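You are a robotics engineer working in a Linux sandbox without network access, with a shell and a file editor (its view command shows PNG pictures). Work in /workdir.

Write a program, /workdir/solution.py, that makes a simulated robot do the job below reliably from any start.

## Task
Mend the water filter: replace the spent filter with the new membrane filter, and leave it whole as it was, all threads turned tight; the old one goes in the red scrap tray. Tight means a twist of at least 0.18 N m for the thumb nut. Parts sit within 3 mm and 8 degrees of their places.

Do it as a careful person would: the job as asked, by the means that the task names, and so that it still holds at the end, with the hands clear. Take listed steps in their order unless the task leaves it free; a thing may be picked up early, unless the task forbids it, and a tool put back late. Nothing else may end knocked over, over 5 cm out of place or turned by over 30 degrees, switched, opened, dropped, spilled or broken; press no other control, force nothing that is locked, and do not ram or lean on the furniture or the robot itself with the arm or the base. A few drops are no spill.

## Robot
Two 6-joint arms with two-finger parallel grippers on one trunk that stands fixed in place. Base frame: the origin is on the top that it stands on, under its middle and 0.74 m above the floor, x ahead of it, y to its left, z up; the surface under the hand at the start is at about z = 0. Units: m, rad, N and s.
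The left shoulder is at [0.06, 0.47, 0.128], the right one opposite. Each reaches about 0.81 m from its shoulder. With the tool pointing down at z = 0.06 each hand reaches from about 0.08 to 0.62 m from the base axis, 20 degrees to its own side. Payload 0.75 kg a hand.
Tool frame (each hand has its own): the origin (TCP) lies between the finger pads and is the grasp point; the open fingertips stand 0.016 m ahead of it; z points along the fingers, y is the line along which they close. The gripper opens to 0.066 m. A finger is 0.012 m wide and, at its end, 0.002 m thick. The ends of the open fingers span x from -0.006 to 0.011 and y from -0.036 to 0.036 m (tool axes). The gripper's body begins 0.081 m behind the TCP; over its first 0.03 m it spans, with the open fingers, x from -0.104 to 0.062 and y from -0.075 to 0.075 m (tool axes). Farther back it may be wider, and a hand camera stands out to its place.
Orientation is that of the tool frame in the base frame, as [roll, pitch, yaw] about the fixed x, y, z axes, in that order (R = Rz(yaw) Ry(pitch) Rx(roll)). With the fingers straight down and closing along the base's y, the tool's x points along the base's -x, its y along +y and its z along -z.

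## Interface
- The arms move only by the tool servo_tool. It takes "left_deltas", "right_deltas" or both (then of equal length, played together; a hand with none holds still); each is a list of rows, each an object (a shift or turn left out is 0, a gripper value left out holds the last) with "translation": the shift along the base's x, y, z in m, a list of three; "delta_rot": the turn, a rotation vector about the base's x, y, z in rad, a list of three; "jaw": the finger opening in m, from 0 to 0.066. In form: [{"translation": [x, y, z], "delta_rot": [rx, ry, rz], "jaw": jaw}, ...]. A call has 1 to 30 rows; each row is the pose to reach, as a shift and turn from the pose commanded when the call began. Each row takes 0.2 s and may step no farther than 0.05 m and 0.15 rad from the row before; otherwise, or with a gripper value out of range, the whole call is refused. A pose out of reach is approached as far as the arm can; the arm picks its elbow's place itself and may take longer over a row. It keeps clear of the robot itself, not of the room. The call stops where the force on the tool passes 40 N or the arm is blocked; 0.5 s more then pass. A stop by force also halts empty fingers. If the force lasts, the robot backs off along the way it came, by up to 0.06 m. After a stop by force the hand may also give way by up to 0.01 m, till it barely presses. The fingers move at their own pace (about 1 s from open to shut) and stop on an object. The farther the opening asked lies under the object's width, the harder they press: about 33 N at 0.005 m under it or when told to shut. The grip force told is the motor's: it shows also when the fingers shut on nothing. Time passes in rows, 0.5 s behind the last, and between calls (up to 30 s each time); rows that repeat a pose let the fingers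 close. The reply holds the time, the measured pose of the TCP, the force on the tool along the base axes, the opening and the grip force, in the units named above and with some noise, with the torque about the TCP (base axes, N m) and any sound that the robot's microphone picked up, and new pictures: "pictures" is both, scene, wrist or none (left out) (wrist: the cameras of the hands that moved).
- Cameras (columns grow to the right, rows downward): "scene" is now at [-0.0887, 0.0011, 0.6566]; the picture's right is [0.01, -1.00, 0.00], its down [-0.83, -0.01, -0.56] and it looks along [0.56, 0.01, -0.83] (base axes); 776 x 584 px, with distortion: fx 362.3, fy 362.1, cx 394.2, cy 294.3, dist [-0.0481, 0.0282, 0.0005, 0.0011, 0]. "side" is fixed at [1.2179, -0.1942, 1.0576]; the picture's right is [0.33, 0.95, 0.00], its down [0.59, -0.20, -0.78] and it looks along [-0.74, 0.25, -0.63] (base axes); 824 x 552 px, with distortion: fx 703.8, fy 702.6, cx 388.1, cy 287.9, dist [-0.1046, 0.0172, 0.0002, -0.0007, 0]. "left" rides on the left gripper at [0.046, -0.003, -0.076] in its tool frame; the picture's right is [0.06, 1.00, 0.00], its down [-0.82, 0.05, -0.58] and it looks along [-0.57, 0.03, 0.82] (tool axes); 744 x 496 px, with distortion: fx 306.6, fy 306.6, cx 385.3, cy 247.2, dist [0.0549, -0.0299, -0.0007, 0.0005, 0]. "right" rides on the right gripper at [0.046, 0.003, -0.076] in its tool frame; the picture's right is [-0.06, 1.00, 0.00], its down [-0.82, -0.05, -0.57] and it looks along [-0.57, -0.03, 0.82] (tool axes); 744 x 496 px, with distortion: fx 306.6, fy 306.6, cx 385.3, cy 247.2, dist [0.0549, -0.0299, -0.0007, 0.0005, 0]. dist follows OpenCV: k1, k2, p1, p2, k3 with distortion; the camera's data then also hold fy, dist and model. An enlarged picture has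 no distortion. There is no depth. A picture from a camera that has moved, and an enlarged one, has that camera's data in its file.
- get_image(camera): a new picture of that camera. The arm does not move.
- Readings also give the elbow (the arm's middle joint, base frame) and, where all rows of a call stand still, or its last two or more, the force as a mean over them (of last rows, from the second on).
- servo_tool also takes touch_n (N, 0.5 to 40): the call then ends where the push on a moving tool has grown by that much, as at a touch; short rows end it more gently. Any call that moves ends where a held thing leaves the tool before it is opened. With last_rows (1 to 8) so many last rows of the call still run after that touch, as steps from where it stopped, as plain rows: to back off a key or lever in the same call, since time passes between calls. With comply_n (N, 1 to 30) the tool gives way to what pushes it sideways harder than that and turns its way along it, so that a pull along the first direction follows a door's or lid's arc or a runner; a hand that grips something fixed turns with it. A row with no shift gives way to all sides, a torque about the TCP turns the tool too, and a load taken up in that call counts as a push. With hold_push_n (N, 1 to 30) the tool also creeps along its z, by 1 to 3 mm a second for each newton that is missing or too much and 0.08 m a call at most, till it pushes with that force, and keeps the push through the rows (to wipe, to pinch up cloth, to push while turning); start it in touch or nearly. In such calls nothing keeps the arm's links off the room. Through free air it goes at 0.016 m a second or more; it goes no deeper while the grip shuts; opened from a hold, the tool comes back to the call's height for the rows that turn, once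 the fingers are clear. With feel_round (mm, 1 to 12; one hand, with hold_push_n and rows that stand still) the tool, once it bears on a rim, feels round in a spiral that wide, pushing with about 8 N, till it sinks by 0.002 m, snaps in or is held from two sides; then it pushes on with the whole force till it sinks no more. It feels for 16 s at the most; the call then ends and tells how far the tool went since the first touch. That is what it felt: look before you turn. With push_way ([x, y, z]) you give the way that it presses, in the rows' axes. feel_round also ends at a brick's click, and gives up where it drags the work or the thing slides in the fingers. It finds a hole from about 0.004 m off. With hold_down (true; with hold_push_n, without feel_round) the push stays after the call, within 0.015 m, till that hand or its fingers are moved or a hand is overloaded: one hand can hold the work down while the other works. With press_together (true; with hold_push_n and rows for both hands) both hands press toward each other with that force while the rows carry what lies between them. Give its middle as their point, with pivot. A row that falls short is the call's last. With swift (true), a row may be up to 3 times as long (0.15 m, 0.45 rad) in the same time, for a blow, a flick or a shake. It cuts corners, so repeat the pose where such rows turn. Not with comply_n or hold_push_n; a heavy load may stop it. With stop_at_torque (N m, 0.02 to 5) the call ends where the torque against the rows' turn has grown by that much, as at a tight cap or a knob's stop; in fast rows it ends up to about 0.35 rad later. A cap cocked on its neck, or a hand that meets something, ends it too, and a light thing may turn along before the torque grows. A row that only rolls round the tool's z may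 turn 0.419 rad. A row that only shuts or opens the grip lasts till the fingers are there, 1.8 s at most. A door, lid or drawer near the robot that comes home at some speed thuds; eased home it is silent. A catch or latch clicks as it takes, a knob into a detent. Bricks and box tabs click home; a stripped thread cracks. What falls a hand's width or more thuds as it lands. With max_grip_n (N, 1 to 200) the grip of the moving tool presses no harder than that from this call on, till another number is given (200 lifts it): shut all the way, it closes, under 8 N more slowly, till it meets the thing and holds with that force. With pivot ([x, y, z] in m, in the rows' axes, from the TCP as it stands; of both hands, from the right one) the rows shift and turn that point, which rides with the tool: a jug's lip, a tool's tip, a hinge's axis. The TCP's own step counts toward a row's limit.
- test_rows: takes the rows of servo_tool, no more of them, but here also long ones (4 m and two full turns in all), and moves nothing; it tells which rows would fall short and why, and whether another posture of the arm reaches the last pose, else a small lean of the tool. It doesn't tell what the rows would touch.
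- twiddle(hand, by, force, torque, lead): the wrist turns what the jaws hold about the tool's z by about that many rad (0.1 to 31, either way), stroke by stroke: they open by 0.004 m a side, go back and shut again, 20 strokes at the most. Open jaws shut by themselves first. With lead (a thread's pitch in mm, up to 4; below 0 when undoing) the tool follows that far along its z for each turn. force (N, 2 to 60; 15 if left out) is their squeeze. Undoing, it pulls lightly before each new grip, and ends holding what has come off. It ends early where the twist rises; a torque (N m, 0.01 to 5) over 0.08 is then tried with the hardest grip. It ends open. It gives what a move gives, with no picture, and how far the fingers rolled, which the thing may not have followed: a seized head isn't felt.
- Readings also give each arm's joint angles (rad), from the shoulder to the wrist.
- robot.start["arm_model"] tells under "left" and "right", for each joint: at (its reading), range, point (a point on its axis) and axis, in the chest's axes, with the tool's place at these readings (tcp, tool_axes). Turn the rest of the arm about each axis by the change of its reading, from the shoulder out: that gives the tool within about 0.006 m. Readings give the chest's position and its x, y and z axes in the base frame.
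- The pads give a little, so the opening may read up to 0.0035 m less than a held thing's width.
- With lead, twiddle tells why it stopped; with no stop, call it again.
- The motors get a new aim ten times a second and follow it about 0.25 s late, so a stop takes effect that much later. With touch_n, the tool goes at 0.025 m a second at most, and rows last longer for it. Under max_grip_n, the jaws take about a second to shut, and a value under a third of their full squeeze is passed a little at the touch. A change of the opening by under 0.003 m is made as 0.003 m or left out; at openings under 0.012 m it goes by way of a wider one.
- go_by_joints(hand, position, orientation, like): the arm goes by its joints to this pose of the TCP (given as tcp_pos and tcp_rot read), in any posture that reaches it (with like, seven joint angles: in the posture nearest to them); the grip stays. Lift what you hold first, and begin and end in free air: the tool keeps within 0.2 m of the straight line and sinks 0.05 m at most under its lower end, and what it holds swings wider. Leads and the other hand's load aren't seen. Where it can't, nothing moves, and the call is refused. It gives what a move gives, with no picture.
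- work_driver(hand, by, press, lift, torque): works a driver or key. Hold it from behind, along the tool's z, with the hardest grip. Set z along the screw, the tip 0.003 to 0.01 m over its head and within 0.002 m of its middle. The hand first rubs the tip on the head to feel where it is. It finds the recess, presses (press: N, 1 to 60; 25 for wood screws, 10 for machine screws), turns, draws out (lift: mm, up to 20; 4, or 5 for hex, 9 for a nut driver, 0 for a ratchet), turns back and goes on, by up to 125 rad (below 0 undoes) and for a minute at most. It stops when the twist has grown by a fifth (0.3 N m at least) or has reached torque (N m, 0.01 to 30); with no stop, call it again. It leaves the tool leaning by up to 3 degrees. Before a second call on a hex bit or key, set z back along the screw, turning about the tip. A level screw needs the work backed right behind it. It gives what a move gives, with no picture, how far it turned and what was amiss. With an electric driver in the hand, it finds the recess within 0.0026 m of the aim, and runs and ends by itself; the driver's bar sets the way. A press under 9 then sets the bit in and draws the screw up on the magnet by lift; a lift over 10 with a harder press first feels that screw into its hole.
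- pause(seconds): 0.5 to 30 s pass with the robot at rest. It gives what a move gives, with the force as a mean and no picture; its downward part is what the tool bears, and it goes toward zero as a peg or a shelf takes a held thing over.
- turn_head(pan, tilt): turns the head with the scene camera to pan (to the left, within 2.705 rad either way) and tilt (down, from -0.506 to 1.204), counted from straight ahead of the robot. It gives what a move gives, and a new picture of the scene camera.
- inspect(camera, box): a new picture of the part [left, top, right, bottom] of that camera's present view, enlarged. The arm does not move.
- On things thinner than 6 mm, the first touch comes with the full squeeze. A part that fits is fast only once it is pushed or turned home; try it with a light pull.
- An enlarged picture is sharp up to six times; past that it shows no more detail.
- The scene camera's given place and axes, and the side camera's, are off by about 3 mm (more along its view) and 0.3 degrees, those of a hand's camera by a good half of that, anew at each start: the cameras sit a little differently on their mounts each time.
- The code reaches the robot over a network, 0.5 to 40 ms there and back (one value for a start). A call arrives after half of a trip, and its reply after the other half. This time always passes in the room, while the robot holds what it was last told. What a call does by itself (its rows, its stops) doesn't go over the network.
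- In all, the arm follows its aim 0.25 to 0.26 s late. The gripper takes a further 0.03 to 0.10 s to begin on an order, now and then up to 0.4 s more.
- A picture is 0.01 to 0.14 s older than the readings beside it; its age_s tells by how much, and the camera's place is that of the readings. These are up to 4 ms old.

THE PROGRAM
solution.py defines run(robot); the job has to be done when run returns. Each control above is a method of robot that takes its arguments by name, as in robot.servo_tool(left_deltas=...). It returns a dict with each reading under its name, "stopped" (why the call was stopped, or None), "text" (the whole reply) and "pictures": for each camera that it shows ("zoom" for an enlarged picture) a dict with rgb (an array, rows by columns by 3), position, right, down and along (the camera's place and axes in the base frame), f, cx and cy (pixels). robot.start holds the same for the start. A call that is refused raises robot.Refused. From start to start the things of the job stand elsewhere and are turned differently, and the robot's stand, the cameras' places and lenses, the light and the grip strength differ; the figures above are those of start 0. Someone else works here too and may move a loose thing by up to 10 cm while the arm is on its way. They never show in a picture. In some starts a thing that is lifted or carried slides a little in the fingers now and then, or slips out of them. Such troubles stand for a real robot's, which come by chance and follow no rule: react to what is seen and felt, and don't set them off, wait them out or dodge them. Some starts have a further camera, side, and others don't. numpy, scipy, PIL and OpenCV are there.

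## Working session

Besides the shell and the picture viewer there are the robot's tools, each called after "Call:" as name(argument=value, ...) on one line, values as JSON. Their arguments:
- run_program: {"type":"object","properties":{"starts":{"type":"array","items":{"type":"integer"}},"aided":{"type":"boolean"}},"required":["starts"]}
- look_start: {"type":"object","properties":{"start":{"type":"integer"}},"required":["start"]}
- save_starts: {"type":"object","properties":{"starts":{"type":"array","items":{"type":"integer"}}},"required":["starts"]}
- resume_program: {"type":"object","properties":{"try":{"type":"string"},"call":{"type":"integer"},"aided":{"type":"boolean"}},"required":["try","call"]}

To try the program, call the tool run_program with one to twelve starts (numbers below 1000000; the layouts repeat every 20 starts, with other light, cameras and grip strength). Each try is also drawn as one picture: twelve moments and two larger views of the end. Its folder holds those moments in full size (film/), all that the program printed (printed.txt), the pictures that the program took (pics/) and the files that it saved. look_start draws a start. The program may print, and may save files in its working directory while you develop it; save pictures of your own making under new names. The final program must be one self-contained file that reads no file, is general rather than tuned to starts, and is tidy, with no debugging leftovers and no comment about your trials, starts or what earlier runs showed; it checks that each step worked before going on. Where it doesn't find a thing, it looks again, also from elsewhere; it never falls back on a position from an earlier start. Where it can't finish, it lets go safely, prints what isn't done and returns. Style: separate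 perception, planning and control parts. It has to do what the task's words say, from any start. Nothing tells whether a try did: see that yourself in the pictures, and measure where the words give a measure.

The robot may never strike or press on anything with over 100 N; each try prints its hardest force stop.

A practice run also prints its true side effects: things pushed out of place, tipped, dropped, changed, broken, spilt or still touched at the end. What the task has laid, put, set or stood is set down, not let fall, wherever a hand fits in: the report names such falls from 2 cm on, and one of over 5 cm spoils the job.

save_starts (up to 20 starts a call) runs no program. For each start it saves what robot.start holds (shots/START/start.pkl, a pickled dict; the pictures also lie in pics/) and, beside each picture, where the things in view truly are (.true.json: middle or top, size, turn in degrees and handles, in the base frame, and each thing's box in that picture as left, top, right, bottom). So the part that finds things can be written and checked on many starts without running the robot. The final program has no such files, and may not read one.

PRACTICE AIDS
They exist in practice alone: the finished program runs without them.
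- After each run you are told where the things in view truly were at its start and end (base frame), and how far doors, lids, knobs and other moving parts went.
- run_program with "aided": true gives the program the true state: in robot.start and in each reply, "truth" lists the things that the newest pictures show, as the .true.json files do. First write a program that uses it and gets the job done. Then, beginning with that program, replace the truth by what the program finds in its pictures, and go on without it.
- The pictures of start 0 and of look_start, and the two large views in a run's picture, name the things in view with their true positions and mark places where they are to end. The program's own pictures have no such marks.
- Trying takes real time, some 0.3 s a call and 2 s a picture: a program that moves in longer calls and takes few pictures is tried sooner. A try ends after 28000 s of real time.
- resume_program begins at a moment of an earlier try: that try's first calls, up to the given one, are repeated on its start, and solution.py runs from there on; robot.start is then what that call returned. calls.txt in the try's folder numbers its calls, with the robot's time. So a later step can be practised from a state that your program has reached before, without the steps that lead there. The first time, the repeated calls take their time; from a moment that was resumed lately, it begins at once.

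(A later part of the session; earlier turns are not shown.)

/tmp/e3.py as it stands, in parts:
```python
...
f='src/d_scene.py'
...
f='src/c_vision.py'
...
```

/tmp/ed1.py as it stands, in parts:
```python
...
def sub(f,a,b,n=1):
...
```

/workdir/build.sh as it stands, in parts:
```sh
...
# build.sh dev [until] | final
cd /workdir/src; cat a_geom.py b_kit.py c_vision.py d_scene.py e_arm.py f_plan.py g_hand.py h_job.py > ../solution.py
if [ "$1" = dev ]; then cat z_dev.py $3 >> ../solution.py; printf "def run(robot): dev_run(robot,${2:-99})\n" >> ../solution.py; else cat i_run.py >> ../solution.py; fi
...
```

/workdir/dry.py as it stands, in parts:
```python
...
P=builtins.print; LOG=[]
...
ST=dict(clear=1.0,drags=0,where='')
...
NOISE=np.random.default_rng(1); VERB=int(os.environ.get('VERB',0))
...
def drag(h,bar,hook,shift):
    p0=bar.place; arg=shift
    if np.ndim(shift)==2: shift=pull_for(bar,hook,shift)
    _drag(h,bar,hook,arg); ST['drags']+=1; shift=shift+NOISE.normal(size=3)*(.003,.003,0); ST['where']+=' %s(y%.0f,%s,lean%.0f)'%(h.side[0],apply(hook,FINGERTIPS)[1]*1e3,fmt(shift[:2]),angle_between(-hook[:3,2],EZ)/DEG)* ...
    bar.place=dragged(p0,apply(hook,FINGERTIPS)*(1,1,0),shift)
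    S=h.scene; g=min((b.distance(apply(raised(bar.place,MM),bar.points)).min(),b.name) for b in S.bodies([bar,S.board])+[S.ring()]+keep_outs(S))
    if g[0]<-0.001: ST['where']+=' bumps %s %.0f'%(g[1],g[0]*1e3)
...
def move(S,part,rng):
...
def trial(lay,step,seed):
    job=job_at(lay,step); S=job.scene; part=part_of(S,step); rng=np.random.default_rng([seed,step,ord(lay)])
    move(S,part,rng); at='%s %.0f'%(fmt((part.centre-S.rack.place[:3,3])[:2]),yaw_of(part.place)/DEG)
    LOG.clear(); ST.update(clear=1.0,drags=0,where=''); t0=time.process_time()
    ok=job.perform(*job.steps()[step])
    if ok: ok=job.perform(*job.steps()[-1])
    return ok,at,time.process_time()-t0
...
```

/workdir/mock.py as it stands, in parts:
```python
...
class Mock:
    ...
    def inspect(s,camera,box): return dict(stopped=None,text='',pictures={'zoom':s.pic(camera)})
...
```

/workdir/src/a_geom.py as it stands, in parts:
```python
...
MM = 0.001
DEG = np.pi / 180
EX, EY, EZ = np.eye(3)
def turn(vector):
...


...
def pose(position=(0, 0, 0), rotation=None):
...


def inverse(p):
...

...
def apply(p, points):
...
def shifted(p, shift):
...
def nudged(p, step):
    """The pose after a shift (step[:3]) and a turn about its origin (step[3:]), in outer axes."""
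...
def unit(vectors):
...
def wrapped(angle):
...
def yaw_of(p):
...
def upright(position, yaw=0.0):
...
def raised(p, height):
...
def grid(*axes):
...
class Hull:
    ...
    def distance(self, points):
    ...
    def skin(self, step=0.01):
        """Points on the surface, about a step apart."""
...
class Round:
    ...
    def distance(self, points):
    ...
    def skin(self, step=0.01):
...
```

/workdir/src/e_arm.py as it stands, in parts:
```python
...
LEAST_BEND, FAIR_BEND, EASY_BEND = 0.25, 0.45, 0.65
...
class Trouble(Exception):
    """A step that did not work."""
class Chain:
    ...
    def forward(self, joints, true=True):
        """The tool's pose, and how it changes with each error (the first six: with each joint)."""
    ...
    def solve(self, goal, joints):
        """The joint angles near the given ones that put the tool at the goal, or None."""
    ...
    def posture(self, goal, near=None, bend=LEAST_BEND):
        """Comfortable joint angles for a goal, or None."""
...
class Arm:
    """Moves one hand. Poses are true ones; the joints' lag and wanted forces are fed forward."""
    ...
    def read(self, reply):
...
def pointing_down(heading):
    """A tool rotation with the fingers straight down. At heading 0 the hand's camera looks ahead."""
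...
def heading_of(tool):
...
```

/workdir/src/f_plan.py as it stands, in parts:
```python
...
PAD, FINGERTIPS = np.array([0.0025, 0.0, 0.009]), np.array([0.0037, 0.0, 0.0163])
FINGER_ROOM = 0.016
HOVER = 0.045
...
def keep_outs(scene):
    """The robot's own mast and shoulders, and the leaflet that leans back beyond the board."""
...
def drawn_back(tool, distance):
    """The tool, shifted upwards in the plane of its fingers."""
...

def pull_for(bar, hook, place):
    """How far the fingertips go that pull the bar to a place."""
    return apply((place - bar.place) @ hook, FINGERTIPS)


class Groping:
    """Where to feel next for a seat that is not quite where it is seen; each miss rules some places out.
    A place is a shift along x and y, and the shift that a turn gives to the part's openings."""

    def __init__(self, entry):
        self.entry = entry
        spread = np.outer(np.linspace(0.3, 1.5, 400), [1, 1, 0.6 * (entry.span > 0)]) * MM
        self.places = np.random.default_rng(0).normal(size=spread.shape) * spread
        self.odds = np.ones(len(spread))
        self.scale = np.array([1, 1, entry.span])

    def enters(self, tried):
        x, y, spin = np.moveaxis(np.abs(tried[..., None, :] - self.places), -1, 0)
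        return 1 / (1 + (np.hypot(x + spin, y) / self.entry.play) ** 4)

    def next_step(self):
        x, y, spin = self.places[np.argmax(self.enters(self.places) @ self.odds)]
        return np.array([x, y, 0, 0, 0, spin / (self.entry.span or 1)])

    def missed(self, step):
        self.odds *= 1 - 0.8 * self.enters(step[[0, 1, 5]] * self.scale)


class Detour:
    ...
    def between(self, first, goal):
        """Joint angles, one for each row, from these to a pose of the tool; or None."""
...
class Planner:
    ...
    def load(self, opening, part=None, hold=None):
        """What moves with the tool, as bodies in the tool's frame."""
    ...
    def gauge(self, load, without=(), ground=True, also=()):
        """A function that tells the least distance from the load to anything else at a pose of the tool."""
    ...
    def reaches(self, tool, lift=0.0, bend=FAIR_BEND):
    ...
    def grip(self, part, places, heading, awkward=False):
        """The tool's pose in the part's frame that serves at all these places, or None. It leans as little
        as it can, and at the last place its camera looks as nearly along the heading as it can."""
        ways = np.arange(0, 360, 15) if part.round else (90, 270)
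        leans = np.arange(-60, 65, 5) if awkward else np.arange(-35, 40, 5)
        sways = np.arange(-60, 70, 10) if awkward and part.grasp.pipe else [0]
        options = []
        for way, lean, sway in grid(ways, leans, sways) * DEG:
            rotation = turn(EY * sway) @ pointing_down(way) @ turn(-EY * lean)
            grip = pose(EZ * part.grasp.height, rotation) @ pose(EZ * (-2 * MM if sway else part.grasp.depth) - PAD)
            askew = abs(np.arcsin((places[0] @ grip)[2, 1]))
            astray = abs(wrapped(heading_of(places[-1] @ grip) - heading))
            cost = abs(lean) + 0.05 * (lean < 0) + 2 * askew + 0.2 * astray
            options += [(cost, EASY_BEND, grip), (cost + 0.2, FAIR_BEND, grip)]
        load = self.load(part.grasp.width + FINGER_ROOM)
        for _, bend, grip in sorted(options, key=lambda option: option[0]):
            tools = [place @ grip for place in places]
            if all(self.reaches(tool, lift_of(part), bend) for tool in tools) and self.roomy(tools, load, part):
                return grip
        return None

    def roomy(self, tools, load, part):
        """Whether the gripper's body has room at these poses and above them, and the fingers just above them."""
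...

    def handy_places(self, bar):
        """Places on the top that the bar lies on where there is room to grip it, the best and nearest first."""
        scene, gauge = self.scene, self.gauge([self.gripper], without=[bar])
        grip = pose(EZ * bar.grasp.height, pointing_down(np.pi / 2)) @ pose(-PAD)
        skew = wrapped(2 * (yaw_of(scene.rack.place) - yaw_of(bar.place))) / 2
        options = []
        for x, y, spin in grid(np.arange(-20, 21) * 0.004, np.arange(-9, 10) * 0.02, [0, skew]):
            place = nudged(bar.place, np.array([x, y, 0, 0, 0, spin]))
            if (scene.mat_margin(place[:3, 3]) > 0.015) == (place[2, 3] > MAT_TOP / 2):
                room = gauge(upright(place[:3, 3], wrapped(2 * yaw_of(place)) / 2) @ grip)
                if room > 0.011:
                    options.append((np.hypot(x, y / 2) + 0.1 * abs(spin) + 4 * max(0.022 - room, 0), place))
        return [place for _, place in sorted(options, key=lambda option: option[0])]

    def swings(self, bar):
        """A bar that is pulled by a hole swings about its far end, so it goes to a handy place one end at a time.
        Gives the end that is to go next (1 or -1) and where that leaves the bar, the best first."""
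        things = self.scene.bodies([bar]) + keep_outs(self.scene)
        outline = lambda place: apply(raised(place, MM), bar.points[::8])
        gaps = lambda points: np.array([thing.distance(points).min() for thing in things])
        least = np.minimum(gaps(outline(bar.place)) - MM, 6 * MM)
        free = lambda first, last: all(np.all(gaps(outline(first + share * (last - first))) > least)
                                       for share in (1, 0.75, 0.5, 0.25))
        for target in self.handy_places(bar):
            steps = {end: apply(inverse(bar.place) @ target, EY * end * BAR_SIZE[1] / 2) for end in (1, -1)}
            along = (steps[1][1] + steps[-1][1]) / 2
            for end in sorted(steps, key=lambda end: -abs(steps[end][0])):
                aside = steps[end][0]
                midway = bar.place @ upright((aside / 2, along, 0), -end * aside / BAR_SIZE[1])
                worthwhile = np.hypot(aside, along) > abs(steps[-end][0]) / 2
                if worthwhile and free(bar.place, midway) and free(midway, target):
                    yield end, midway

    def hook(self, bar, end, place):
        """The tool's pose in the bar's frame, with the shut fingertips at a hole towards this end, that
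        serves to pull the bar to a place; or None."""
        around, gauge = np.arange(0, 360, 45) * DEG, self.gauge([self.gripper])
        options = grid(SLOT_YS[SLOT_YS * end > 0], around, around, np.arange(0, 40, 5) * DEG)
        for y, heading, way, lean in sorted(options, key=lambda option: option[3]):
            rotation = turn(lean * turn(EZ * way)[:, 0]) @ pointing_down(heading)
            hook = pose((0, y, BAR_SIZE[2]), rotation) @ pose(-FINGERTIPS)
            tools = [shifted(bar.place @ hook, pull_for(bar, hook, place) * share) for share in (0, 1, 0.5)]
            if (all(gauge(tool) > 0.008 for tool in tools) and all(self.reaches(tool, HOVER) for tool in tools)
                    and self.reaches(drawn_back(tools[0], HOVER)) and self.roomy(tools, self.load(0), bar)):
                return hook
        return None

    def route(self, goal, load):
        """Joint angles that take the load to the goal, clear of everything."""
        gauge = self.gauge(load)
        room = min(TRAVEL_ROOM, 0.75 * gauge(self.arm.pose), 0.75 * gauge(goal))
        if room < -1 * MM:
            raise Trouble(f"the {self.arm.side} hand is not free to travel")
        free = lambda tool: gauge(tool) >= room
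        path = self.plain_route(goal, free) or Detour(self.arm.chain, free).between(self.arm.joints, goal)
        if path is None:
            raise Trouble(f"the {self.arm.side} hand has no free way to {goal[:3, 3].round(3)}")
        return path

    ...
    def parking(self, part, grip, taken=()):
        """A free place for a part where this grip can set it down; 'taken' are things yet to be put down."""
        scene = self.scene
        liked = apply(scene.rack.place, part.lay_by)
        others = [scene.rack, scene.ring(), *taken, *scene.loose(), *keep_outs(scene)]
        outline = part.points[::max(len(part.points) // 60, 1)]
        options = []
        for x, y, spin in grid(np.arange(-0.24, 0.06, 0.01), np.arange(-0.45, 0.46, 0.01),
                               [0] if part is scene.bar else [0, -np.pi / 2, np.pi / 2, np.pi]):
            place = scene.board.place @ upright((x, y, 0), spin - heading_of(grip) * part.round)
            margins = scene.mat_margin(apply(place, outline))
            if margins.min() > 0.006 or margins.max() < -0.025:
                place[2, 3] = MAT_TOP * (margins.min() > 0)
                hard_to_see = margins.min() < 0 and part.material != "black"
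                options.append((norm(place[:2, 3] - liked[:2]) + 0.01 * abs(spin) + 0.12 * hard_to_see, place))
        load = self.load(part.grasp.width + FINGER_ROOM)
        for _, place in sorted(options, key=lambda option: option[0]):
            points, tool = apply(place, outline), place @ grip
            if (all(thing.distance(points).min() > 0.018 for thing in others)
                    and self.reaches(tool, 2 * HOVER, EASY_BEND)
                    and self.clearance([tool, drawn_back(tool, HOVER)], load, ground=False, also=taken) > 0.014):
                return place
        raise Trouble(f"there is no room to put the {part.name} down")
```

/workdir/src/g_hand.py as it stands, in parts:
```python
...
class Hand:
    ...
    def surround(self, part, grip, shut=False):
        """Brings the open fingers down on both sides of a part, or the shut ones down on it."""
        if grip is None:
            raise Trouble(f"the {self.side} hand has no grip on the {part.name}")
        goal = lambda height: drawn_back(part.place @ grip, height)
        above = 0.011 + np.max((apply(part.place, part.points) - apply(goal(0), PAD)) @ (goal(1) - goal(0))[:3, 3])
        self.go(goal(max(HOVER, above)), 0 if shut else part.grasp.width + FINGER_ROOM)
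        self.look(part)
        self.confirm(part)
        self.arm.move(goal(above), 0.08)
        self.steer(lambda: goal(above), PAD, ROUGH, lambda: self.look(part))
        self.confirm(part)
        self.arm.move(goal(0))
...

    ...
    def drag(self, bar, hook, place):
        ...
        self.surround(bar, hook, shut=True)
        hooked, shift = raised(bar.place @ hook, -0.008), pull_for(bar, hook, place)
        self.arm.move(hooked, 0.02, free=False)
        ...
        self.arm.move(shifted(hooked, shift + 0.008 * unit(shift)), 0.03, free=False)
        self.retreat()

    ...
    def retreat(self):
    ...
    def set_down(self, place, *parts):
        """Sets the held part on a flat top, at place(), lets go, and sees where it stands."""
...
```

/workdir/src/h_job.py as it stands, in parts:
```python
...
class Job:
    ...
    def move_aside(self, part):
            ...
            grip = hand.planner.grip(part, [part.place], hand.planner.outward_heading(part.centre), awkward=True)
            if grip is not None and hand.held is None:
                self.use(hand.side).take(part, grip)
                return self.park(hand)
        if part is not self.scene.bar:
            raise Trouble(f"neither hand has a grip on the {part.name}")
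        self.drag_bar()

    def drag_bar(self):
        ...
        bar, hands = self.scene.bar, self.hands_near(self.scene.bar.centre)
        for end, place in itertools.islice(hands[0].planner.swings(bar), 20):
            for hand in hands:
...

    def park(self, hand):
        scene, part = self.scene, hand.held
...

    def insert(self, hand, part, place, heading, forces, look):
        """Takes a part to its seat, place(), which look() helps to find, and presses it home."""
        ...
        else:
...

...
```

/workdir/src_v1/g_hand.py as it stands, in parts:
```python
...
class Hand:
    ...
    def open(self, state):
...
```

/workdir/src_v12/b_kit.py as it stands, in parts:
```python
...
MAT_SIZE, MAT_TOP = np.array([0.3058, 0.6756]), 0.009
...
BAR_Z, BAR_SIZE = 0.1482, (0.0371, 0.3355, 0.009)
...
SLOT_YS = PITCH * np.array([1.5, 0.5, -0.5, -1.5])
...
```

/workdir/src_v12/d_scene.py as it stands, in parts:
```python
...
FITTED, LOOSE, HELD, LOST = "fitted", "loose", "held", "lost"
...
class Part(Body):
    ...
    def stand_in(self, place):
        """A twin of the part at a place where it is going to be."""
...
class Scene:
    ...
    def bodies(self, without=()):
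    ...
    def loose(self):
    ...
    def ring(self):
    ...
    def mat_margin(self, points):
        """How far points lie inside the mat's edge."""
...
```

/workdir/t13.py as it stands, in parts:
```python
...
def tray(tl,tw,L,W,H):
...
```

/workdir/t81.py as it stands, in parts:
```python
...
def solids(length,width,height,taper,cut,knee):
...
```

```bash
cd /workdir && export OMP_NUM_THREADS=1; cat > dry2.py <<'E'
import sys,inspect; A=sys.argv[1:]
exec(open('/workdir/dry.py').read().split("if __name__")[0])
np.set_printoptions(precision=2,suppress=True,linewidth=200)
_route=Planner.route; seen=[]
def route(pl,goal,load):
    try: return _route(pl,goal,load)
    except Trouble:
        if not seen:
            seen.append(1); g=pl.gauge(load)
            for name,t in (('start',pl.arm.pose),('goal',goal)):
                P('  ',name,fmt(t[:3,3]),'z',t[:3,2],'head %.0f'%(heading_of(t)/DEG),'q',pl.arm.chain.posture(t),pl.arm.chain.solve(t,pl.arm.joints),'\n      up',[round(g(raised(t,z))*1e3) for z in np.arange(0,0.21,0.02)],[int(pl.reaches(raised(t,z))) for z in np.arange(0,0.21,0.02)])
        raise
Planner.route=route
_f=Arm.follow
def fo(s,path,*a,**k):
    h=JOB.hands[s.side]; g=h.planner.gauge([h.planner.gripper]); c=[g(s.chain.forward(q)[0]) for q in path]
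    if min(c)<0.007: P('   low',s.side,[f.function for f in inspect.stack()[1:5]],(np.array(c)*1e3).round()[:: max(1,len(c)//12)],fmt(s.chain.forward(path[np.argmin(c)])[0][:3,3]))
    _f(s,path,*a,**k)
Arm.follow=fo
for a in A:
    lay,step,seed=a.split(','); seen.clear(); P(a); P('  ',trial(lay,int(step),int(seed)),ST['where'],LOG[:3])
E
VERB=1 python3 dry2.py A,9,15 C,9,11 B,9,1 B,9,0 B,9,19
```

```text
A,9,15
   start [240.0 -370.0 300.0] z [-0.  0. -1.] head -0 q [ 0.56 -0.48  1.79 -0.07  1.81  0.51] [ 0.56 -0.48  1.79 -0.07  1.81  0.51] 
      up [12, 32, 52, 72, 92, 112, 132, 152, 172, 192, 212] [1, 1, 1, 1, 1, 1, 0, 0, 0, 0, 0]
   goal [323.0 1.2 216.6] z [-0.   -0.42 -0.91] head 90 q None None 
      up [25, 45, 63, 76, 93, 110, 127, 145, 164, 183, 193] [0, 0, 0, 0, 0, 0, 0, 0, 0, 0, 0]
   (False, '[-106.3 -62.9] 9', 8.475138984)  detour(None,0s,lean None) detour(None,0s,lean None) detour(None,0s,lean None) ['While trying to put the clamp bar back: there is no room to put the clamp bar down.', 'While trying to put the clamp bar back: the right hand has no free way to [0.32 0.   0.22].', 'While trying to put the clamp bar back: there is no room to put the clamp bar down.']
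C,9,11
   low right ['move', 'retreat', 'drag', 'drag'] [16. 12.  8.  6.] [182.6 28.4 69.2]
   low right ['go', 'rest', 'drag_bar', 'move_aside'] [  7.   8.  10.  15.  24.  38.  56.  72.  83.  92. 111. 128. 134. 139. 147. 154. 160. 164. 166.] [183.0 25.6 70.8]
   (True, '[-81.7 12.0] 2', 10.717720485)  r(y94,[-30.0 -17.9],lean15) r(y94,[-25.9 3.4],lean0) []
B,9,1
   low left ['move', 'drag', 'drag', 'drag_bar'] [7. 4. 2. 1.] [181.2 17.3 22.3]
   low left ['move', 'drag', 'drag', 'drag_bar'] [ 2.  4.  7. 12. 12. 13.  6.  5.  5.  6.  5.] [180.4 18.2 22.3]
   (True, '[-79.7 -81.9] -2', 15.183807883000004)  detour(58,1s,lean 0<30>30) l(y94,[-32.6 40.8],lean30) detour(62,1s,lean 30<33>0) r(y-94,[-24.5 -0.4],lean10) []
B,9,0
   low left ['move', 'drag', 'drag', 'drag_bar'] [10.  8.  6.  5.] [164.2 68.1 22.3]
   low left ['move', 'drag', 'drag', 'drag_bar'] [5. 6. 5. 5. 5. 6.] [141.7 68.8 22.3]
   (True, '[-89.3 -50.5] -0', 19.212862267)  r(y-94,[-24.1 19.8],lean5) detour(55,1s,lean 0<30>30) l(y94,[-20.2 0.8],lean30) detour(63,1s,lean 30<33>0) []
B,9,19
   (True, '[-94.8 0.2] -0', 18.017645187999996)  r(y32,[-16.5 19.1],lean15) detour(58,1s,lean 10<10>0) []
```

```bash
cd /workdir/src && python3 - <<'E'
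exec(open('/tmp/ed1.py').read())
between('f_plan.py','def pull_for(','class Groping:','''def tow(bar, hook, place):
    """The tool's first and last pose as it pulls the bar to a place. The fingertips sink into their hole,
    and have play there."""
    shift, hooked = apply((place - bar.place) @ hook, FINGERTIPS), raised(bar.place @ hook, -0.008)
    return hooked, shifted(hooked, shift + 0.008 * unit(shift))


''')
between('f_plan.py','            tools = [shifted(bar.place @ hook, pull_for','                return hook','''            first, last = tow(bar, hook, place)
            tools = [first, last, (first + last) / 2, bar.place @ hook]
            if (all(gauge(tool) > 0.008 for tool in tools) and self.reaches(drawn_back(tools[-1], HOVER))
                    and all(self.reaches(tool, HOVER) for tool in tools) and self.roomy(tools, self.load(0), bar)):
''')
between('g_hand.py','        hooked, shift = raised','        self.retreat()','''        first, last = tow(bar, hook, place)
        self.arm.move(first, 0.02, free=False)
        bar.place, bar.state = place, LOST
        self.arm.move(last, 0.03, free=False)
''')
sub('f_plan.py','''"""A free place for a part where this grip can set it down; 'taken' are things yet to be put down."""''','''"""A free place for a part where this grip can set it down, or None; 'taken' are yet to be put down."""''')
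sub('f_plan.py','''        others = [scene.rack, scene.ring(), *taken, *scene.loose(), *keep_outs(scene)]
''','''        loose = [other for other in scene.loose() if other is not part]
        others = [scene.rack, scene.ring(), *taken, *loose, *keep_outs(scene)]
''')
between('f_plan.py','''        load = self.load(part.grasp.width + FINGER_ROOM)
        for _, place in''',None,'''        gauge = self.gauge(self.load(part.grasp.width + FINGER_ROOM), without=[part], ground=False, also=taken)
        for _, place in sorted(options, key=lambda option: option[0]):
            points, tool = apply(place, outline), place @ grip
            if (all(thing.distance(points).min() > 0.018 for thing in others)
                    and self.reaches(tool, 2 * HOVER, EASY_BEND)
                    and min(gauge(tool), gauge(drawn_back(tool, HOVER))) > 0.014):
                return place
        return None
''')
sub('h_job.py','''        if grip is None:
            raise Trouble("the clamp bar is out of reach")
        self.bar_room = [scene.bar.stand_in(planner.parking(scene.bar, grip))]
''','''        place = None if grip is None else planner.parking(scene.bar, grip)
        if place is None:
            raise Trouble("the clamp bar cannot be put aside")
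        self.bar_room = [scene.bar.stand_in(place)]
''')
sub('h_job.py','''            if grip is not None and hand.held is None:
''','''            if grip is not None and hand.held is None and self.parking(hand, part, grip) is not None:
''')
between('h_job.py','    def park(self, hand):','    def insert(','''    def parking(self, hand, part, grip):
        scene = self.scene
        taken = [scene.spent.stand_in(scene.tray.place)] + self.bar_room * (part is not scene.bar)
        return hand.planner.parking(part, grip, taken)

    def park(self, hand):
        place = self.parking(hand, hand.held, inverse(hand.hold))
        if place is None:
            raise Trouble(f"there is no room to put the {hand.held.name} down")
        hand.set_down(lambda: place)

''')
sub('h_job.py','''raise Trouble(f"neither hand has a grip on the {part.name}")''','''raise Trouble(f"neither hand can move the {part.name}")''')
E
grep -n "def loose" -A4 d_scene.py; grep -n "def bodies" -A8 d_scene.py
cd .. && sed -i "s/if np.ndim(shift)==2: shift=pull_for(bar,hook,shift)/if np.ndim(shift)==2: shift=apply((shift-bar.place)@hook,FINGERTIPS)/" dry.py
export OMP_NUM_THREADS=1 VERB=0; (timeout 570 python3 dry.py 9 36 0 B > /tmp/d1.txt 2>&1 & timeout 570 python3 dry.py 9 40 0 AC > /tmp/d2.txt 2>&1; wait); cut -c1-330 /tmp/d1.txt /tmp/d2.txt
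```

```text
148:    def loose(self):
149-        return [part for part in self.parts if part.state == LOOSE]
150-
151-    def ring(self):
152-        return Body("ring", self.board.solids[-1:], self.board.place)
139:    def bodies(self, without=()):
140-        things = [self.board, self.rack] + [part for part in self.parts if part.state != LOST]
141-        return [thing for thing in things if thing not in without]
142-
143-    def screens(self, without=None):
144-        """The robot's hands and the foot of its mast, which hide what is behind them."""
145-        return [Body("mast", mast_foot_solids())] + [Body("hand", gripper_solids() + finger_solids(arm.width), arm.pose)
146-                                                     for arm in self.arms if arm is not without]
147-
    B 9 3 ok [-90.4 -113.1] -0 drags 2  clear 0 0 []
    B 9 4 ok [-148.9 16.7] -5 drags 1  detour(58,1s,lean 0<5>5) clear 11 0 []
    B 9 9 ok [-96.2 28.6] -0 drags 1  detour(69,1s,lean 15<15>0) clear 9 0 []
    B 9 14 ok [-136.0 71.0] -0 drags 0  detour(31,0s,lean 15<15>15) detour(69,1s,lean 15<15>0) clear 10 0 []
    B 9 23 ok [-86.0 -38.6] -0 drags 3  detour(64,1s,lean 25<25>0) clear 8 0 []
    B 9 30 ok [-153.4 2.4] -0 drags 2  detour(62,0s,lean 0<5>5) clear 9 0 []
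    B 9 33 ok [-154.0 -31.5] -4 drags 2  detour(53,1s,lean 0<5>5) clear 9 0 []
    B 9 34 ok [-156.3 19.2] -0 drags 1  detour(63,1s,lean 0<5>5) clear 8 0 []
9 B {'dragged': 29, 'ok': 7} time 14 max 55 least clear 0
    A 9 7 ok [-92.1 16.4] -0 drags 1  bumps left pipe link -3 clear 10 0 []
    A 9 24 ok [-75.6 12.3] -0 drags 2  bumps left pipe link -2 clear 8 0 []
    A 9 26 ok [-215.2 -4.8] -0 drags 1  detour(45,0s,lean 20<20>20) clear 9 0 []
    A 9 33 ok [-106.9 17.5] -0 drags 1  bumps left pipe link -2 clear 13 0 []
    A 9 38 ok [-98.7 -10.3] 1 drags 1  bumps left pipe link -3 clear 9 0 []
9 A {'dragged': 31, 'ok': 9} time 8 max 23 least clear 6
9 C {'ok': 29, 'dragged': 11} time 3 max 14 least clear 7
```

```bash
cd /workdir && ls runs/031_start153/film runs/031_start149/film | tr '\n' ' '; python3 - <<'E'
from PIL import Image
import glob
ims=[]
for n in (153,149):
    im=Image.open(f'/workdir/runs/031_start{n}/film.png'); ims.append(im.crop((0,0,1280,600)))
o=Image.new('RGB',(1280,1200)); o.paste(ims[0],(0,0)); o.paste(ims[1],(0,600)); o.save('/workdir/v/two_films.png')
E
```

```text
runs/031_start149/film: 00_0s.png 01_29s.png 02_70s.png 03_117s.png 04_173s.png 05_255s.png 06_371s.png 07_513s.png 08_666s.png 09_822s.png 10_907s.png 11_1022s.png  runs/031_start153/film: 00_0s.png 01_26s.png 02_55s.png 03_93s.png 04_136s.png 05_201s.png 06_255s.png 07_357s.png 08_490s.png 09_583s.png 10_597s.png 11_606s.png 
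```

View /workdir/v/two_films.png

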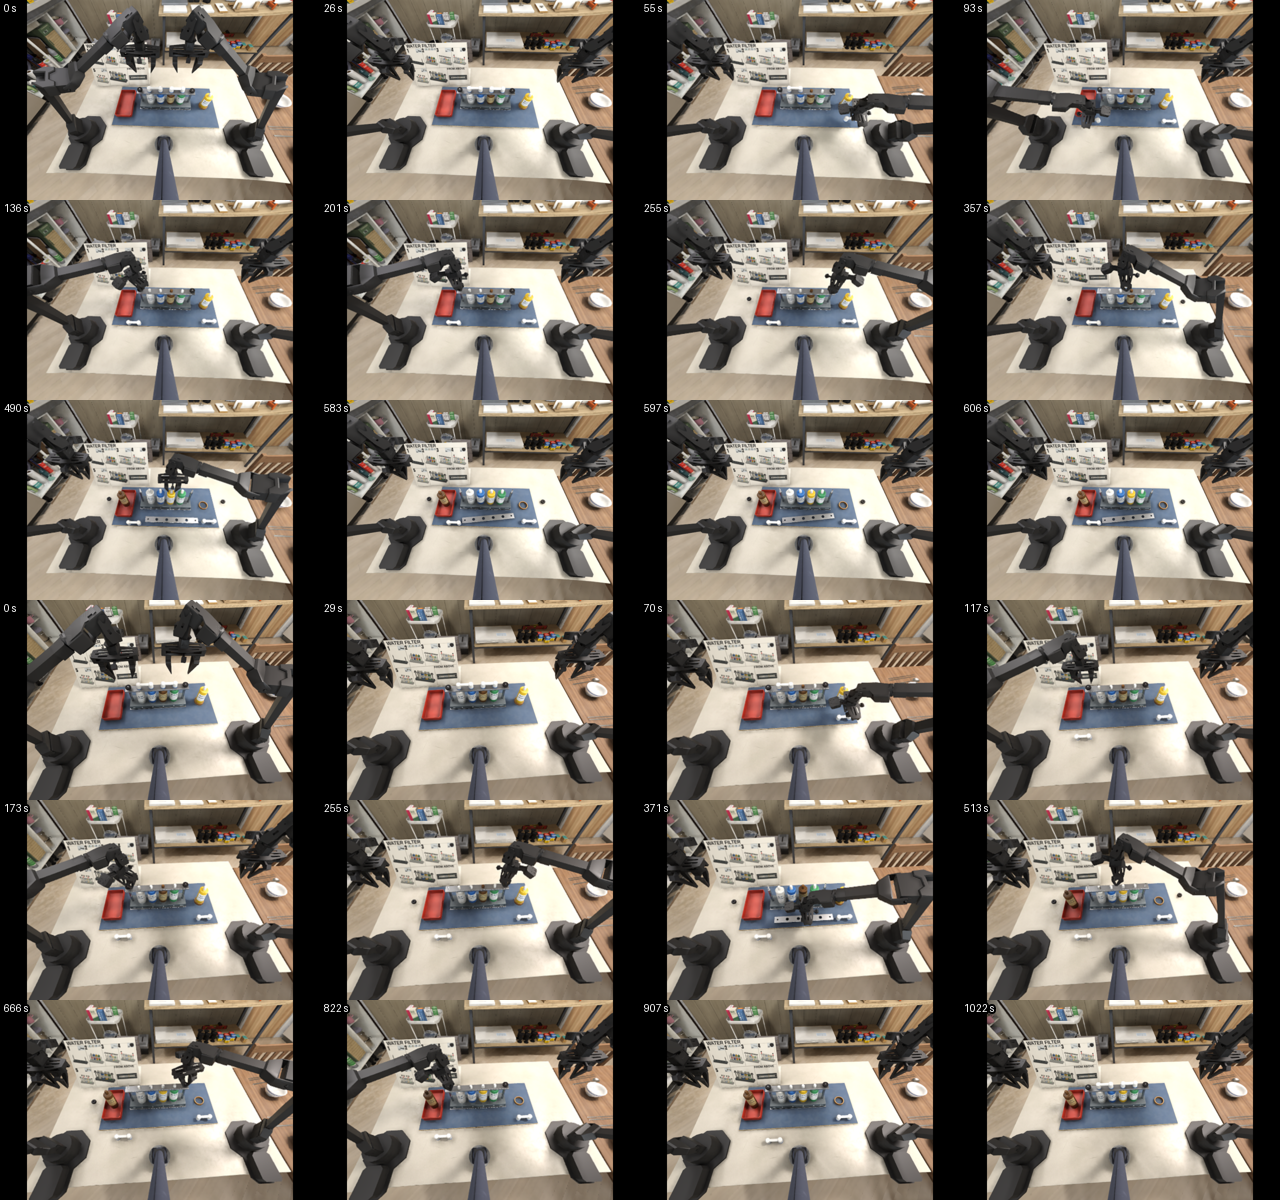

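```bash
cd /workdir && export OMP_NUM_THREADS=1; cat >> dry2.py <<'E'
E
sed -i 's/^for a in A:/NOISE_RESET=1\nfor a in A:/' dry2.py; python3 - <<'E'
s=open('/workdir/dry.py').read()
s=s.replace("    move(S,part,rng); at=","    global NOISE; NOISE=np.random.default_rng(seed)\n    move(S,part,rng); at=")
open('/workdir/dry.py','w').write(s)
E
VERB=1 python3 dry2.py B,9,3 B,9,1 B,9,12 A,9,7 | cut -c1-250
```

```text
B,9,3
   low right ['move', 'drag', 'drag', 'drag_bar'] [19. 16. 13. 17. 16.  6.  9.  8.  0.  1.  4. 11. 14.] [153.6 -96.6 26.2]
   (True, '[-90.4 -113.1] -0', 49.930765705)  r(y-94,[-15.4 132.6],lean5) l(y94,[-27.7 -1.3],lean15) []
B,9,1
   (True, '[-79.7 -81.9] -2', 42.86174777)  r(y-94,[-26.9 82.8],lean10) l(y32,[-31.8 22.9],lean25) []
B,9,12
   low right ['move', 'drag', 'drag', 'drag_bar'] [14. 15. 16. 20. 23. 21. 17. 13.  9. 11. 15. 16. 13. 10.  6.  9.  7.  6.  8.  8.] [151.9 -87.6 25.6]
   (True, '[-85.3 -92.5] -0', 49.755730055)  r(y-94,[-21.8 103.4],lean10) l(y32,[-20.0 4.9],lean15) []
A,9,7
   (True, '[-92.1 16.4] -0', 6.7871764640000265)  l(y94,[-25.0 -19.6],lean10) bumps left pipe link -4 []
```

```bash
cd /workdir/src && python3 - <<'E'
exec(open('/tmp/ed1.py').read())
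between('f_plan.py','            tools = [first, last, (first','                return hook','''            tools = [first, last, bar.place @ hook]
            if (all(gauge(tool) > 0.008 for tool in tools + list(np.linspace(first, last, 12)))
                    and all(self.reaches(tool, HOVER) for tool in tools) and self.reaches(drawn_back(tools[-1], HOVER))
                    and self.roomy(tools, self.load(0), bar)):
''')
sub('f_plan.py','''        outline = lambda place: apply(raised(place, MM), bar.points[::8])
        gaps = lambda points: np.array([thing.distance(points).min() for thing in things])
        least = np.minimum(gaps(outline(bar.place)) - MM, 6 * MM)
        free = lambda first, last: all(np.all(gaps(outline(first + share * (last - first))) > least)
                                       for share in (1, 0.75, 0.5, 0.25))
''','''        outline = bar.solids[0].skin(0.015) + EZ * MM
        gaps = lambda place: np.array([thing.distance(apply(place, outline)).min() for thing in things])
        least = np.minimum(gaps(bar.place) - MM, 8 * MM)
        free = lambda first, last: all(np.all(gaps(place) > least) for place in np.linspace(last, first, 5))
''')
E
cat x_exp.py y_turn.py; sed -n 120,260p d_scene.py
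```

```text
DROPS={0:[('new filter',7,9),('clamp bar',5,5)],1:[('spent filter',6,7),('clamp bar',9,6)],2:[('right pipe link',1,6),('new filter',7,11)],3:[('left pipe link',2,6),('spent filter',6,10),('clamp bar',5,6)],
       4:[('new filter',7,7),('right pipe link',15,6)],5:[('spent filter',6,5),('left pipe link',14,6),('left thumb nut',3,6)]}
PLAN=[]; STEP=[0]
_ga=Rec.__getattr__
def _servo(s,**kw):
    k=s.__dict__.pop('drop',None)
    key=[x for x in kw if x.endswith('deltas')][0]
    if k is None or len(kw[key])<5: return _ga(s,'servo_tool')(**kw)
    k=min(k,len(kw[key])-3); rows=[dict(r) for r in kw[key][:k+2]]; rows[k-1]['jaw']=min(0.066,JOB.hands[key[:-7]].arm.width+0.02)
    r=dict(_ga(s,'servo_tool')(**{key:rows})); r['stopped']='stopped (test drop in row %d of %d)'%(k,len(kw[key])); T('   !! TEST DROP'); return r
Rec.servo_tool=_servo
_carry=Hand.carry
def carry(h,place):
    for d in list(PLAN):
        if d[0]==h.held.name and d[1]==STEP[0]: PLAN.remove(d); REC.drop=d[2]; break
    _carry(h,place)
Hand.carry=carry
def dev_run(robot,until=99):
    global REC,JOB
    REC=Rec(robot); install()
    number=int(os.getcwd().split('start')[-1].split('_')[0]); PLAN[:]=DROPS[number%6]
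    pickle.dump(dict(robot.start),open(f'/workdir/ck/{number}.start','wb')); JOB=Job(REC)
    for k,(text,step,args) in enumerate(JOB.steps()):
        if k in (10,11,13) or (k==12 and number%6!=5): continue
        STEP[0]=k; T('=====',k,text)
        try: ok=JOB.perform(text,step,args)
        except Exception as e:
            T(traceback.format_exc()); print('CRASH',k,text,repr(e)); break
        if not ok:
            print('FAILED',k,text); JOB.give_up()
            if k not in (6,12,14): break
        r=REC.pause(seconds=0.5)
        pickle.dump(dict(step=k+1,n=REC.n,clock=r['clock'],at=np.r_[r['left_tcp_pos'],r['right_tcp_pos']],state=state(JOB)),open(f'/workdir/ck/{number}_{os.path.basename(os.getcwd())[:3]}_{k+1}.ck','wb'))
    print('calls',REC.n,'clock',REC.clock,'real %.0f'%(time.time()-REC.t0))
_survey=Scene.survey; _n=[0]
def _flaky(s,view):
    _n[0]+=1; r=_survey(s,view); T('survey',_n[0],r,fmt(s.rack.place[:3,3]),view.gains,view.told[:3,2].round(2)); return r and _n[0]>FAIL_FIRST
Scene.survey=_flaky
FAIL_FIRST={134:2,617:3,500:4}.get(int(os.getcwd().split('start')[-1].split('_')[0]),0)
    def stock(self, colours):
        """Gives the filters their slots, from left to right."""
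        self.filters.sort(key=lambda part: colours.index(part.material))
        for part, y in zip(self.filters, SLOT_YS):
            part.seat = pose((0, y, FOOT_Z))
            part.place = self.seat_of(part)
        self.fresh.seat = self.spent.seat

    def put_rack(self, place):
        step = place @ inverse(self.rack.place)
        for body in self.assembly():
            body.place = tidied(step @ body.place)

    def seat_of(self, part):
        return self.rack.place @ part.seat

    def assembly(self):
        return [self.rack] + [part for part in self.parts if part.state == FITTED]

    def bodies(self, without=()):
        things = [self.board, self.rack] + [part for part in self.parts if part.state != LOST]
        return [thing for thing in things if thing not in without]

    def screens(self, without=None):
        """The robot's hands and the foot of its mast, which hide what is behind them."""
        return [Body("mast", mast_foot_solids())] + [Body("hand", gripper_solids() + finger_solids(arm.width), arm.pose)
                                                     for arm in self.arms if arm is not without]

    def loose(self):
        return [part for part in self.parts if part.state == LOOSE]

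    def ring(self):
        return Body("ring", self.board.solids[-1:], self.board.place)

    def in_slots(self):
        """The filters that are in the rack, from left to right."""
        return [self.fresh if part is self.spent and self.fresh.state == FITTED else part for part in self.filters]

    def mat_margin(self, points):
        """How far points lie inside the mat's edge."""
        return np.min(MAT_SIZE / 2 - np.abs(apply(inverse(self.board.place), points)[..., :2]), axis=-1)

    def rack_freedom(self, doubt):
        return level_freedom(self.assembly(), self.rack.place[:3, 3], doubt, doubt / STUD_Y)

    def engaged(self, part):
        """Whether a part is on or in its seat, with all its openings."""
        return norm((part.place - self.seat_of(part))[:2, 3]) < 5 * MM and part.level(-1) < part.entry.height - 2 * MM

    def has_room(self, part):
        """Whether a loose part at most grazes the other things; the board's ring and the tray are hollow."""
        others = self.bodies([part, self.board, self.tray] + [self.spent] * (part is self.tray))
        return all(np.mean(body.distance(apply(part.place, part.points)) < -4 * MM) < 0.02 for body in others)

    def in_tray(self, part):
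        return bool(np.all(np.abs(apply(inverse(self.tray.place), part.centre)[:2]) < np.array(TRAY_SIZE[:2]) / 2))

    def mat_in(self, view):
        """Rough places of the board's blue mat in a picture of the whole table; either end of it may be hidden."""
        cells = grid(np.arange(0.0, 0.8, 0.004), np.arange(-0.7, 0.7, 0.004), [MAT_TOP]).reshape(350, 200, 3)
        pixels = view.pixels_of(cells)
        blueness = likeness(view.features(view.colours(pixels)), MATERIAL["mat"]) * view.contains(pixels)
        places = []
        for least in (0.5, 0.25, 0.1):
            blue = cv2.morphologyEx((blueness > least).astype(np.uint8), cv2.MORPH_OPEN, np.ones((4, 4)))
            count, labels, sizes, _ = cv2.connectedComponentsWithStats(cv2.dilate(blue, np.ones((5, 5))))
            if count > 1:
                patch = cells[(labels == 1 + np.argmax(sizes[1:, -1])) & (blue > 0)]
                (x, y), sides, angle = cv2.minAreaRect(patch[:, :2].astype(np.float32))
                middle = upright((x, y, 0), wrapped(4 * angle * DEG) / 4)
                places += [middle @ pose(EY * end * (MAT_SIZE[1] - max(sides)) / 2) for end in (0, 1, -1)]
        return places

    def find_board(self, view):
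        """Puts the board where it fits a picture of the whole table best: near its last place, or on the blue."""
        trials = []
        for self.board.place in [self.board.place] + self.mat_in(view):
            view.place = view.told
            freedoms = [camera_freedom(view), level_freedom([self.board], self.board.place[:3, 3], 0.02, 0.05)]
            count = agreement(fit([(view, [self.board])], freedoms, (24, 12, 6)), [self.board])[1]
            trials.append((count, Layout([view, self.board])))
        max(trials, key=lambda trial: trial[0])[1].restore()

    def survey(self, view):
        """Finds the board and the rack in a picture of the whole table, and tells whether it did."""
        before = Layout([self.board] + self.assembly())
        self.find_board(view)
        board, eye = self.board.place, view.place
        for spot in sorted(grid(*[np.arange(-3, 4) * 0.04] * 2, [0]), key=norm):
            self.board.place, view.place = board, eye
            self.put_rack(board @ pose(spot))
            for doubt, reaches in ((0.03, (24, 12, 6)), (0.005, (6, 3))):
                freedoms = [camera_freedom(view), level_freedom([self.board], board[:3, 3], 0.005, 0.02)]
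                outlines = fit([(view, self.bodies())], freedoms + [self.rack_freedom(doubt)], reaches)
                if self.spent.state == FITTED:
                    self.stock(self.colours_in_rack(view))
            if agreement(outlines, [self.board])[0] > 0.35 and agreement(outlines, self.assembly())[0] > 0.5:
                self.rack_doubt = 3 * MM
                return True
        before.restore()
        return False

    def register(self, view):
        """Corrects the place of a fixed camera by what it shows, and gives the outlines in it."""
        return fit([(view, self.bodies())], [camera_freedom(view)], (12, 6, 3))

    def colours_in_rack(self, view):
        angle, z = grid(np.arange(24) * np.pi / 12, [0.024, 0.030, 0.106, 0.112]).T
        ring = np.c_[FILTER_RADIUS * np.cos(angle), FILTER_RADIUS * np.sin(angle), z]
        suits = []
        for part in self.filters:
            features, shown = shown_colours(view, self.bodies(), apply(part.place, ring))
            suits.append([likeness(features[shown], MATERIAL[colour]).sum() for colour in FITTED_COLOURS])
        return [FITTED_COLOURS[index] for index in linear_sum_assignment(suits, maximize=True)[1]]

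    def candidates(self, evidence, part, around, reach, count):
        """Resting places of a part, within reach of a point, at which its colour shows; best first."""
        step = max(min(part.size / 5, 0.012), reach / 45)
        span = np.arange(-reach, reach + step, step)
        spots = grid(around[0] + span, around[1] + span, [0.0])
        spots = spots[apply(inverse(self.board.place), spots)[:, 0] < MAT_SIZE[0] / 2 + 0.03]
        spots[:, 2] = MAT_TOP * (self.mat_margin(spots) > 0)
        found = []
        points, normals = part.core()
        for rest, period in part.rests:
            for yaw in np.arange(-period / 2, period / 2 + 0.01, 15 * DEG):
                place = upright((0, 0, 0), yaw) @ rest
                place = shifted(place, -apply(place, part.middle) * (1, 1, 0))
                score = evidence.score(spots[:, None] + apply(place, points), normals @ place[:3, :3].T, part.size)
                for _ in range(3):
                    best = np.argmax(score)
                    found.append((score[best], shifted(place, spots[best]), spots[best], id(rest)))
                    score[norm(spots - spots[best]) < part.size] = -1
        chosen = []
        for trial in sorted(found, key=lambda trial: -trial[0]):
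            if trial[0] > 0.04 and all(norm(trial[2] - c[2]) > part.size or trial[3] != c[3] for c in chosen):
                chosen.append(trial)
        return [trial[1] for trial in chosen[:count]]

    def find(self, view, part):
        """Searches a picture for a part: in its seat, near its last place and all over the table.
```

```bash
cd /workdir; export OMP_NUM_THREADS=1 VERB=0; (timeout 570 python3 dry.py 9 30 0 B > /tmp/d1.txt 2>&1 & timeout 570 python3 dry.py 9 40 0 AC > /tmp/d2.txt 2>&1; wait); cut -c1-330 /tmp/d1.txt /tmp/d2.txt
```

```text
    B 9 0 ok [-89.3 -50.5] -0 drags 3  detour(54,0s,lean 25<25>0) clear 9 0 []
    B 9 3 FAIL [-90.4 -113.1] -0 drags 0  clear 1000 6 ['the clamp bar can be neither gripped nor dragged.']
    B 9 9 ok [-96.2 28.6] -0 drags 1  detour(58,2s,lean 10<10>0) clear 9 0 []
    A 9 1 ok [-207.8 5.8] -0 drags 1  detour(57,0s,lean 0<5>5) clear 12 0 []
    A 9 2 ok [-194.0 25.1] -0 drags 1  detour(56,0s,lean 0<5>5) clear 17 0 []
    A 9 26 ok [-215.2 -4.8] -0 drags 1  detour(35,0s,lean 0<0>0) clear 8 0 []
    A 9 28 ok [-204.2 12.7] -0 drags 1  detour(46,0s,lean 20<20>20) clear 9 0 []
    A 9 31 ok [-201.5 7.8] -0 drags 1  detour(57,0s,lean 0<5>5) clear 13 0 []
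9 A {'dragged': 31, 'ok': 9} time 8 max 29 least clear 6
9 C {'ok': 29, 'dragged': 11} time 4 max 13 least clear 7
```

```bash
cd /workdir/src && python3 - <<'E'
exec(open('/tmp/ed1.py').read())
between('f_plan.py','    def handy_places(self, bar):','    def route(self','''    def handy_places(self, bar, free):
        """Free places on the top that the bar lies on where there is room to grip it: the best one for each
        shift to the side, and the nearest of these first."""
        scene, gauge = self.scene, self.gauge([self.gripper], without=[bar])
        grip = pose(EZ * bar.grasp.height, pointing_down(np.pi / 2)) @ pose(-PAD)
        skew = wrapped(2 * (yaw_of(scene.rack.place) - yaw_of(bar.place))) / 2
        best = []
        for y in np.arange(-9, 10) * 0.02:
            options = []
            for x, spin in grid(np.arange(-20, 21) * 0.004, [0, skew]):
                place = nudged(bar.place, np.array([x, y, 0, 0, 0, spin]))
                room = gauge(upright(place[:3, 3], wrapped(2 * yaw_of(place)) / 2) @ grip)
                same_top = (scene.mat_margin(place[:3, 3]) > 0.015) == (place[2, 3] > MAT_TOP / 2)
                if room > 0.011 and same_top and free(place):
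                    options.append((np.hypot(x, y / 2) + 0.1 * abs(spin) + 4 * max(0.022 - room, 0), place))
            best += sorted(options, key=lambda option: option[0])[:1]
        return [place for _, place in sorted(best, key=lambda option: option[0])]

    def pulls(self, bar):
        """A bar that is pulled by a hole swings about its far end, so it goes to a handy place one end at a time.
        Gives choices for the next pull, the best first: the end (1 or -1), and where that leaves the bar."""
        things = self.scene.bodies([bar]) + keep_outs(self.scene)
        outline = bar.solids[0].skin(0.015) + EZ * MM
        gaps = lambda place: np.array([thing.distance(apply(place, outline)).min() for thing in things])
        least = np.minimum(gaps(bar.place) - MM, 8 * MM)
        free = lambda place: np.all(gaps(place) > least)
        for target in self.handy_places(bar, free):
            ends = {end: apply(inverse(bar.place) @ target, EY * end * BAR_SIZE[1] / 2) for end in (1, -1)}
            along = (ends[1][1] + ends[-1][1]) / 2
            choices = sorted(((end, point[0]) for end, point in ends.items()), key=lambda choice: -abs(choice[1]))
            for end, aside in choices + [(np.sign(along), 0)] * int(abs(along) > 0.03):
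                midway = bar.place @ upright((aside / 2, along, 0), -end * aside / BAR_SIZE[1])
                way = [*np.linspace(bar.place, midway, 5), *np.linspace(midway, target, 5)]
                if np.hypot(aside, along) > abs(choices[0][1]) / 2 and all(map(free, way)):
                    yield end, midway

    def hook(self, bar, end, place):
        """The tool's pose in the bar's frame, with the shut fingertips at a hole towards this end, that
        serves to pull the bar to a place; or None."""
        around, gauge = np.arange(0, 360, 45) * DEG, self.gauge([self.gripper])
        options = grid(SLOT_YS[SLOT_YS * end > 0], around, around, np.arange(0, 40, 5) * DEG)
        for y, heading, way, lean in sorted(options, key=lambda option: option[3]):
            rotation = turn(lean * turn(EZ * way)[:, 0]) @ pointing_down(heading)
            hook = pose((0, y, BAR_SIZE[2]), rotation) @ pose(-FINGERTIPS)
            first, last = tow(bar, hook, place)
            tools = [first, last, bar.place @ hook]
            if (all(gauge(tool) > 0.008 for tool in tools + list(np.linspace(first, last, 12)))
                    and all(self.reaches(tool, HOVER) for tool in tools) and self.reaches(drawn_back(tools[-1], HOVER))
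                    and self.roomy(tools, self.load(0), bar)):
                return hook
        return None

''')
sub('h_job.py','in itertools.islice(hands[0].planner.swings(bar), 20):','in hands[0].planner.pulls(bar):')
E
cd ..; export OMP_NUM_THREADS=1 VERB=1; (timeout 570 python3 dry.py 9 17 0 B > /tmp/d1.txt 2>&1 & timeout 570 python3 dry.py 9 23 17 B > /tmp/d2.txt 2>&1; wait); cut -c1-230 /tmp/d1.txt /tmp/d2.txt
```

```text
    B 9 0 ok [-89.3 -50.5] -0 drags 3  r(y-94,[-21.5 19.9],lean10) r(y-94,[-0.6 17.0],lean0) l(y94,[-21.4 -16.6],lean25) detour(54,0s,lean 25<25>0) clear 9 0 []
    B 9 1 ok [-79.7 -81.9] -2 drags 2  r(y-94,[-23.6 122.7],lean20) l(y94,[-45.8 -16.2],lean20) clear 9 0 []
    B 9 3 FAIL [-90.4 -113.1] -0 drags 0  clear 1000 6 ['the clamp bar can be neither gripped nor dragged.']
    B 9 4 ok [-148.9 16.7] -5 drags 1  r(y-94,[33.6 0.0],lean15) clear 9 0 []
    B 9 5 ok [-135.3 2.9] -0 drags 1  r(y-94,[10.3 16.2],lean0) clear 8 0 []
    B 9 7 ok [-133.3 28.0] -0 drags 1  l(y94,[12.5 0.8],lean0) clear 9 0 []
    B 9 8 ok [-105.6 32.3] -0 drags 1  l(y94,[-14.7 -4.1],lean0) clear 10 0 []
    B 9 9 ok [-96.2 28.6] -0 drags 1  l(y94,[-18.0 0.5],lean10) detour(58,2s,lean 10<10>0) clear 9 0 []
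    B 9 10 ok [-135.5 25.5] -0 drags 1  l(y-32,[6.3 -2.1],lean5) clear 8 0 []
    B 9 11 ok [-156.0 -27.4] -0 drags 2  l(y94,[28.2 23.6],lean10) r(y-94,[27.7 -1.3],lean5) clear 10 0 []
    B 9 12 FAIL [-85.3 -92.5] -0 drags 0  clear 1000 6 ['the clamp bar can be neither gripped nor dragged.']
    B 9 19 ok [-94.8 0.2] -0 drags 1  r(y32,[-15.3 22.8],lean15) detour(69,1s,lean 15<15>0) clear 9 0 []
    B 9 20 ok [-80.6 -30.6] -0 drags 2  r(y-94,[-29.2 4.1],lean15) l(y94,[-28.5 41.6],lean30) clear 8 0 []
    B 9 21 ok [-155.4 1.5] -0 drags 2  r(y-94,[29.4 25.1],lean5) l(y94,[17.1 19.3],lean0) clear 10 0 []
    B 9 22 ok [-133.3 7.9] -0 drags 1  l(y94,[8.3 -3.7],lean0) clear 8 0 []
    B 9 23 ok [-86.0 -38.6] -0 drags 3  r(y-94,[-23.3 1.0],lean15) r(y-94,[-7.3 19.8],lean5) l(y94,[-22.6 23.0],lean25) clear 8 0 []
    B 9 25 ok [-140.3 19.4] -0 drags 1  l(y94,[16.7 -0.2],lean0) clear 8 0 []
    B 9 26 ok [-72.8 -50.1] -0 drags 2  r(y-94,[-40.1 11.7],lean20) l(y94,[-30.0 45.2],lean30) clear 8 0 []
    B 9 27 ok [-146.5 -39.3] -0 drags 1  l(y94,[25.6 2.0],lean25) clear 10 0 []
    B 9 29 ok [-146.9 9.2] -0 drags 2  l(y94,[20.7 -20.1],lean0) r(y-94,[22.9 -0.1],lean0) clear 9 0 []
    B 9 30 ok [-153.4 2.4] -0 drags 2  detour(62,1s,lean 0<5>5) r(y94,[32.8 1.7],lean5) l(y94,[4.5 -40.6],lean0) clear 8 0 []
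    B 9 31 ok [-77.2 -1.4] -0 drags 2  l(y94,[-32.4 0.1],lean25) r(y-94,[-34.5 1.6],lean25) clear 8 0 []
    B 9 32 ok [-155.3 -25.2] -0 drags 2  l(y94,[30.9 21.8],lean10) r(y-94,[29.3 -2.8],lean5) clear 10 0 []
    B 9 33 ok [-154.0 -31.5] -4 drags 2  l(y94,[26.2 -1.6],lean20) detour(52,1s,lean 0<5>5) r(y94,[9.6 -4.3],lean5) clear 8 0 []
    B 9 34 ok [-156.3 19.2] -0 drags 1  l(y94,[9.4 96.2],lean0) detour(32,1s,lean 20<20>20) clear 11 0 []
    B 9 35 ok [-154.3 -28.6] -0 drags 2  l(y94,[24.7 21.8],lean10) r(y-94,[29.8 4.1],lean5) clear 10 0 []
    B 9 36 ok [-84.3 -0.9] -0 drags 2  l(y94,[-28.3 -1.3],lean20) r(y-94,[-27.2 2.8],lean20) clear 10 0 []
9 B {'ok': 7, 'dragged': 16} time 12 max 27 least clear 7
```

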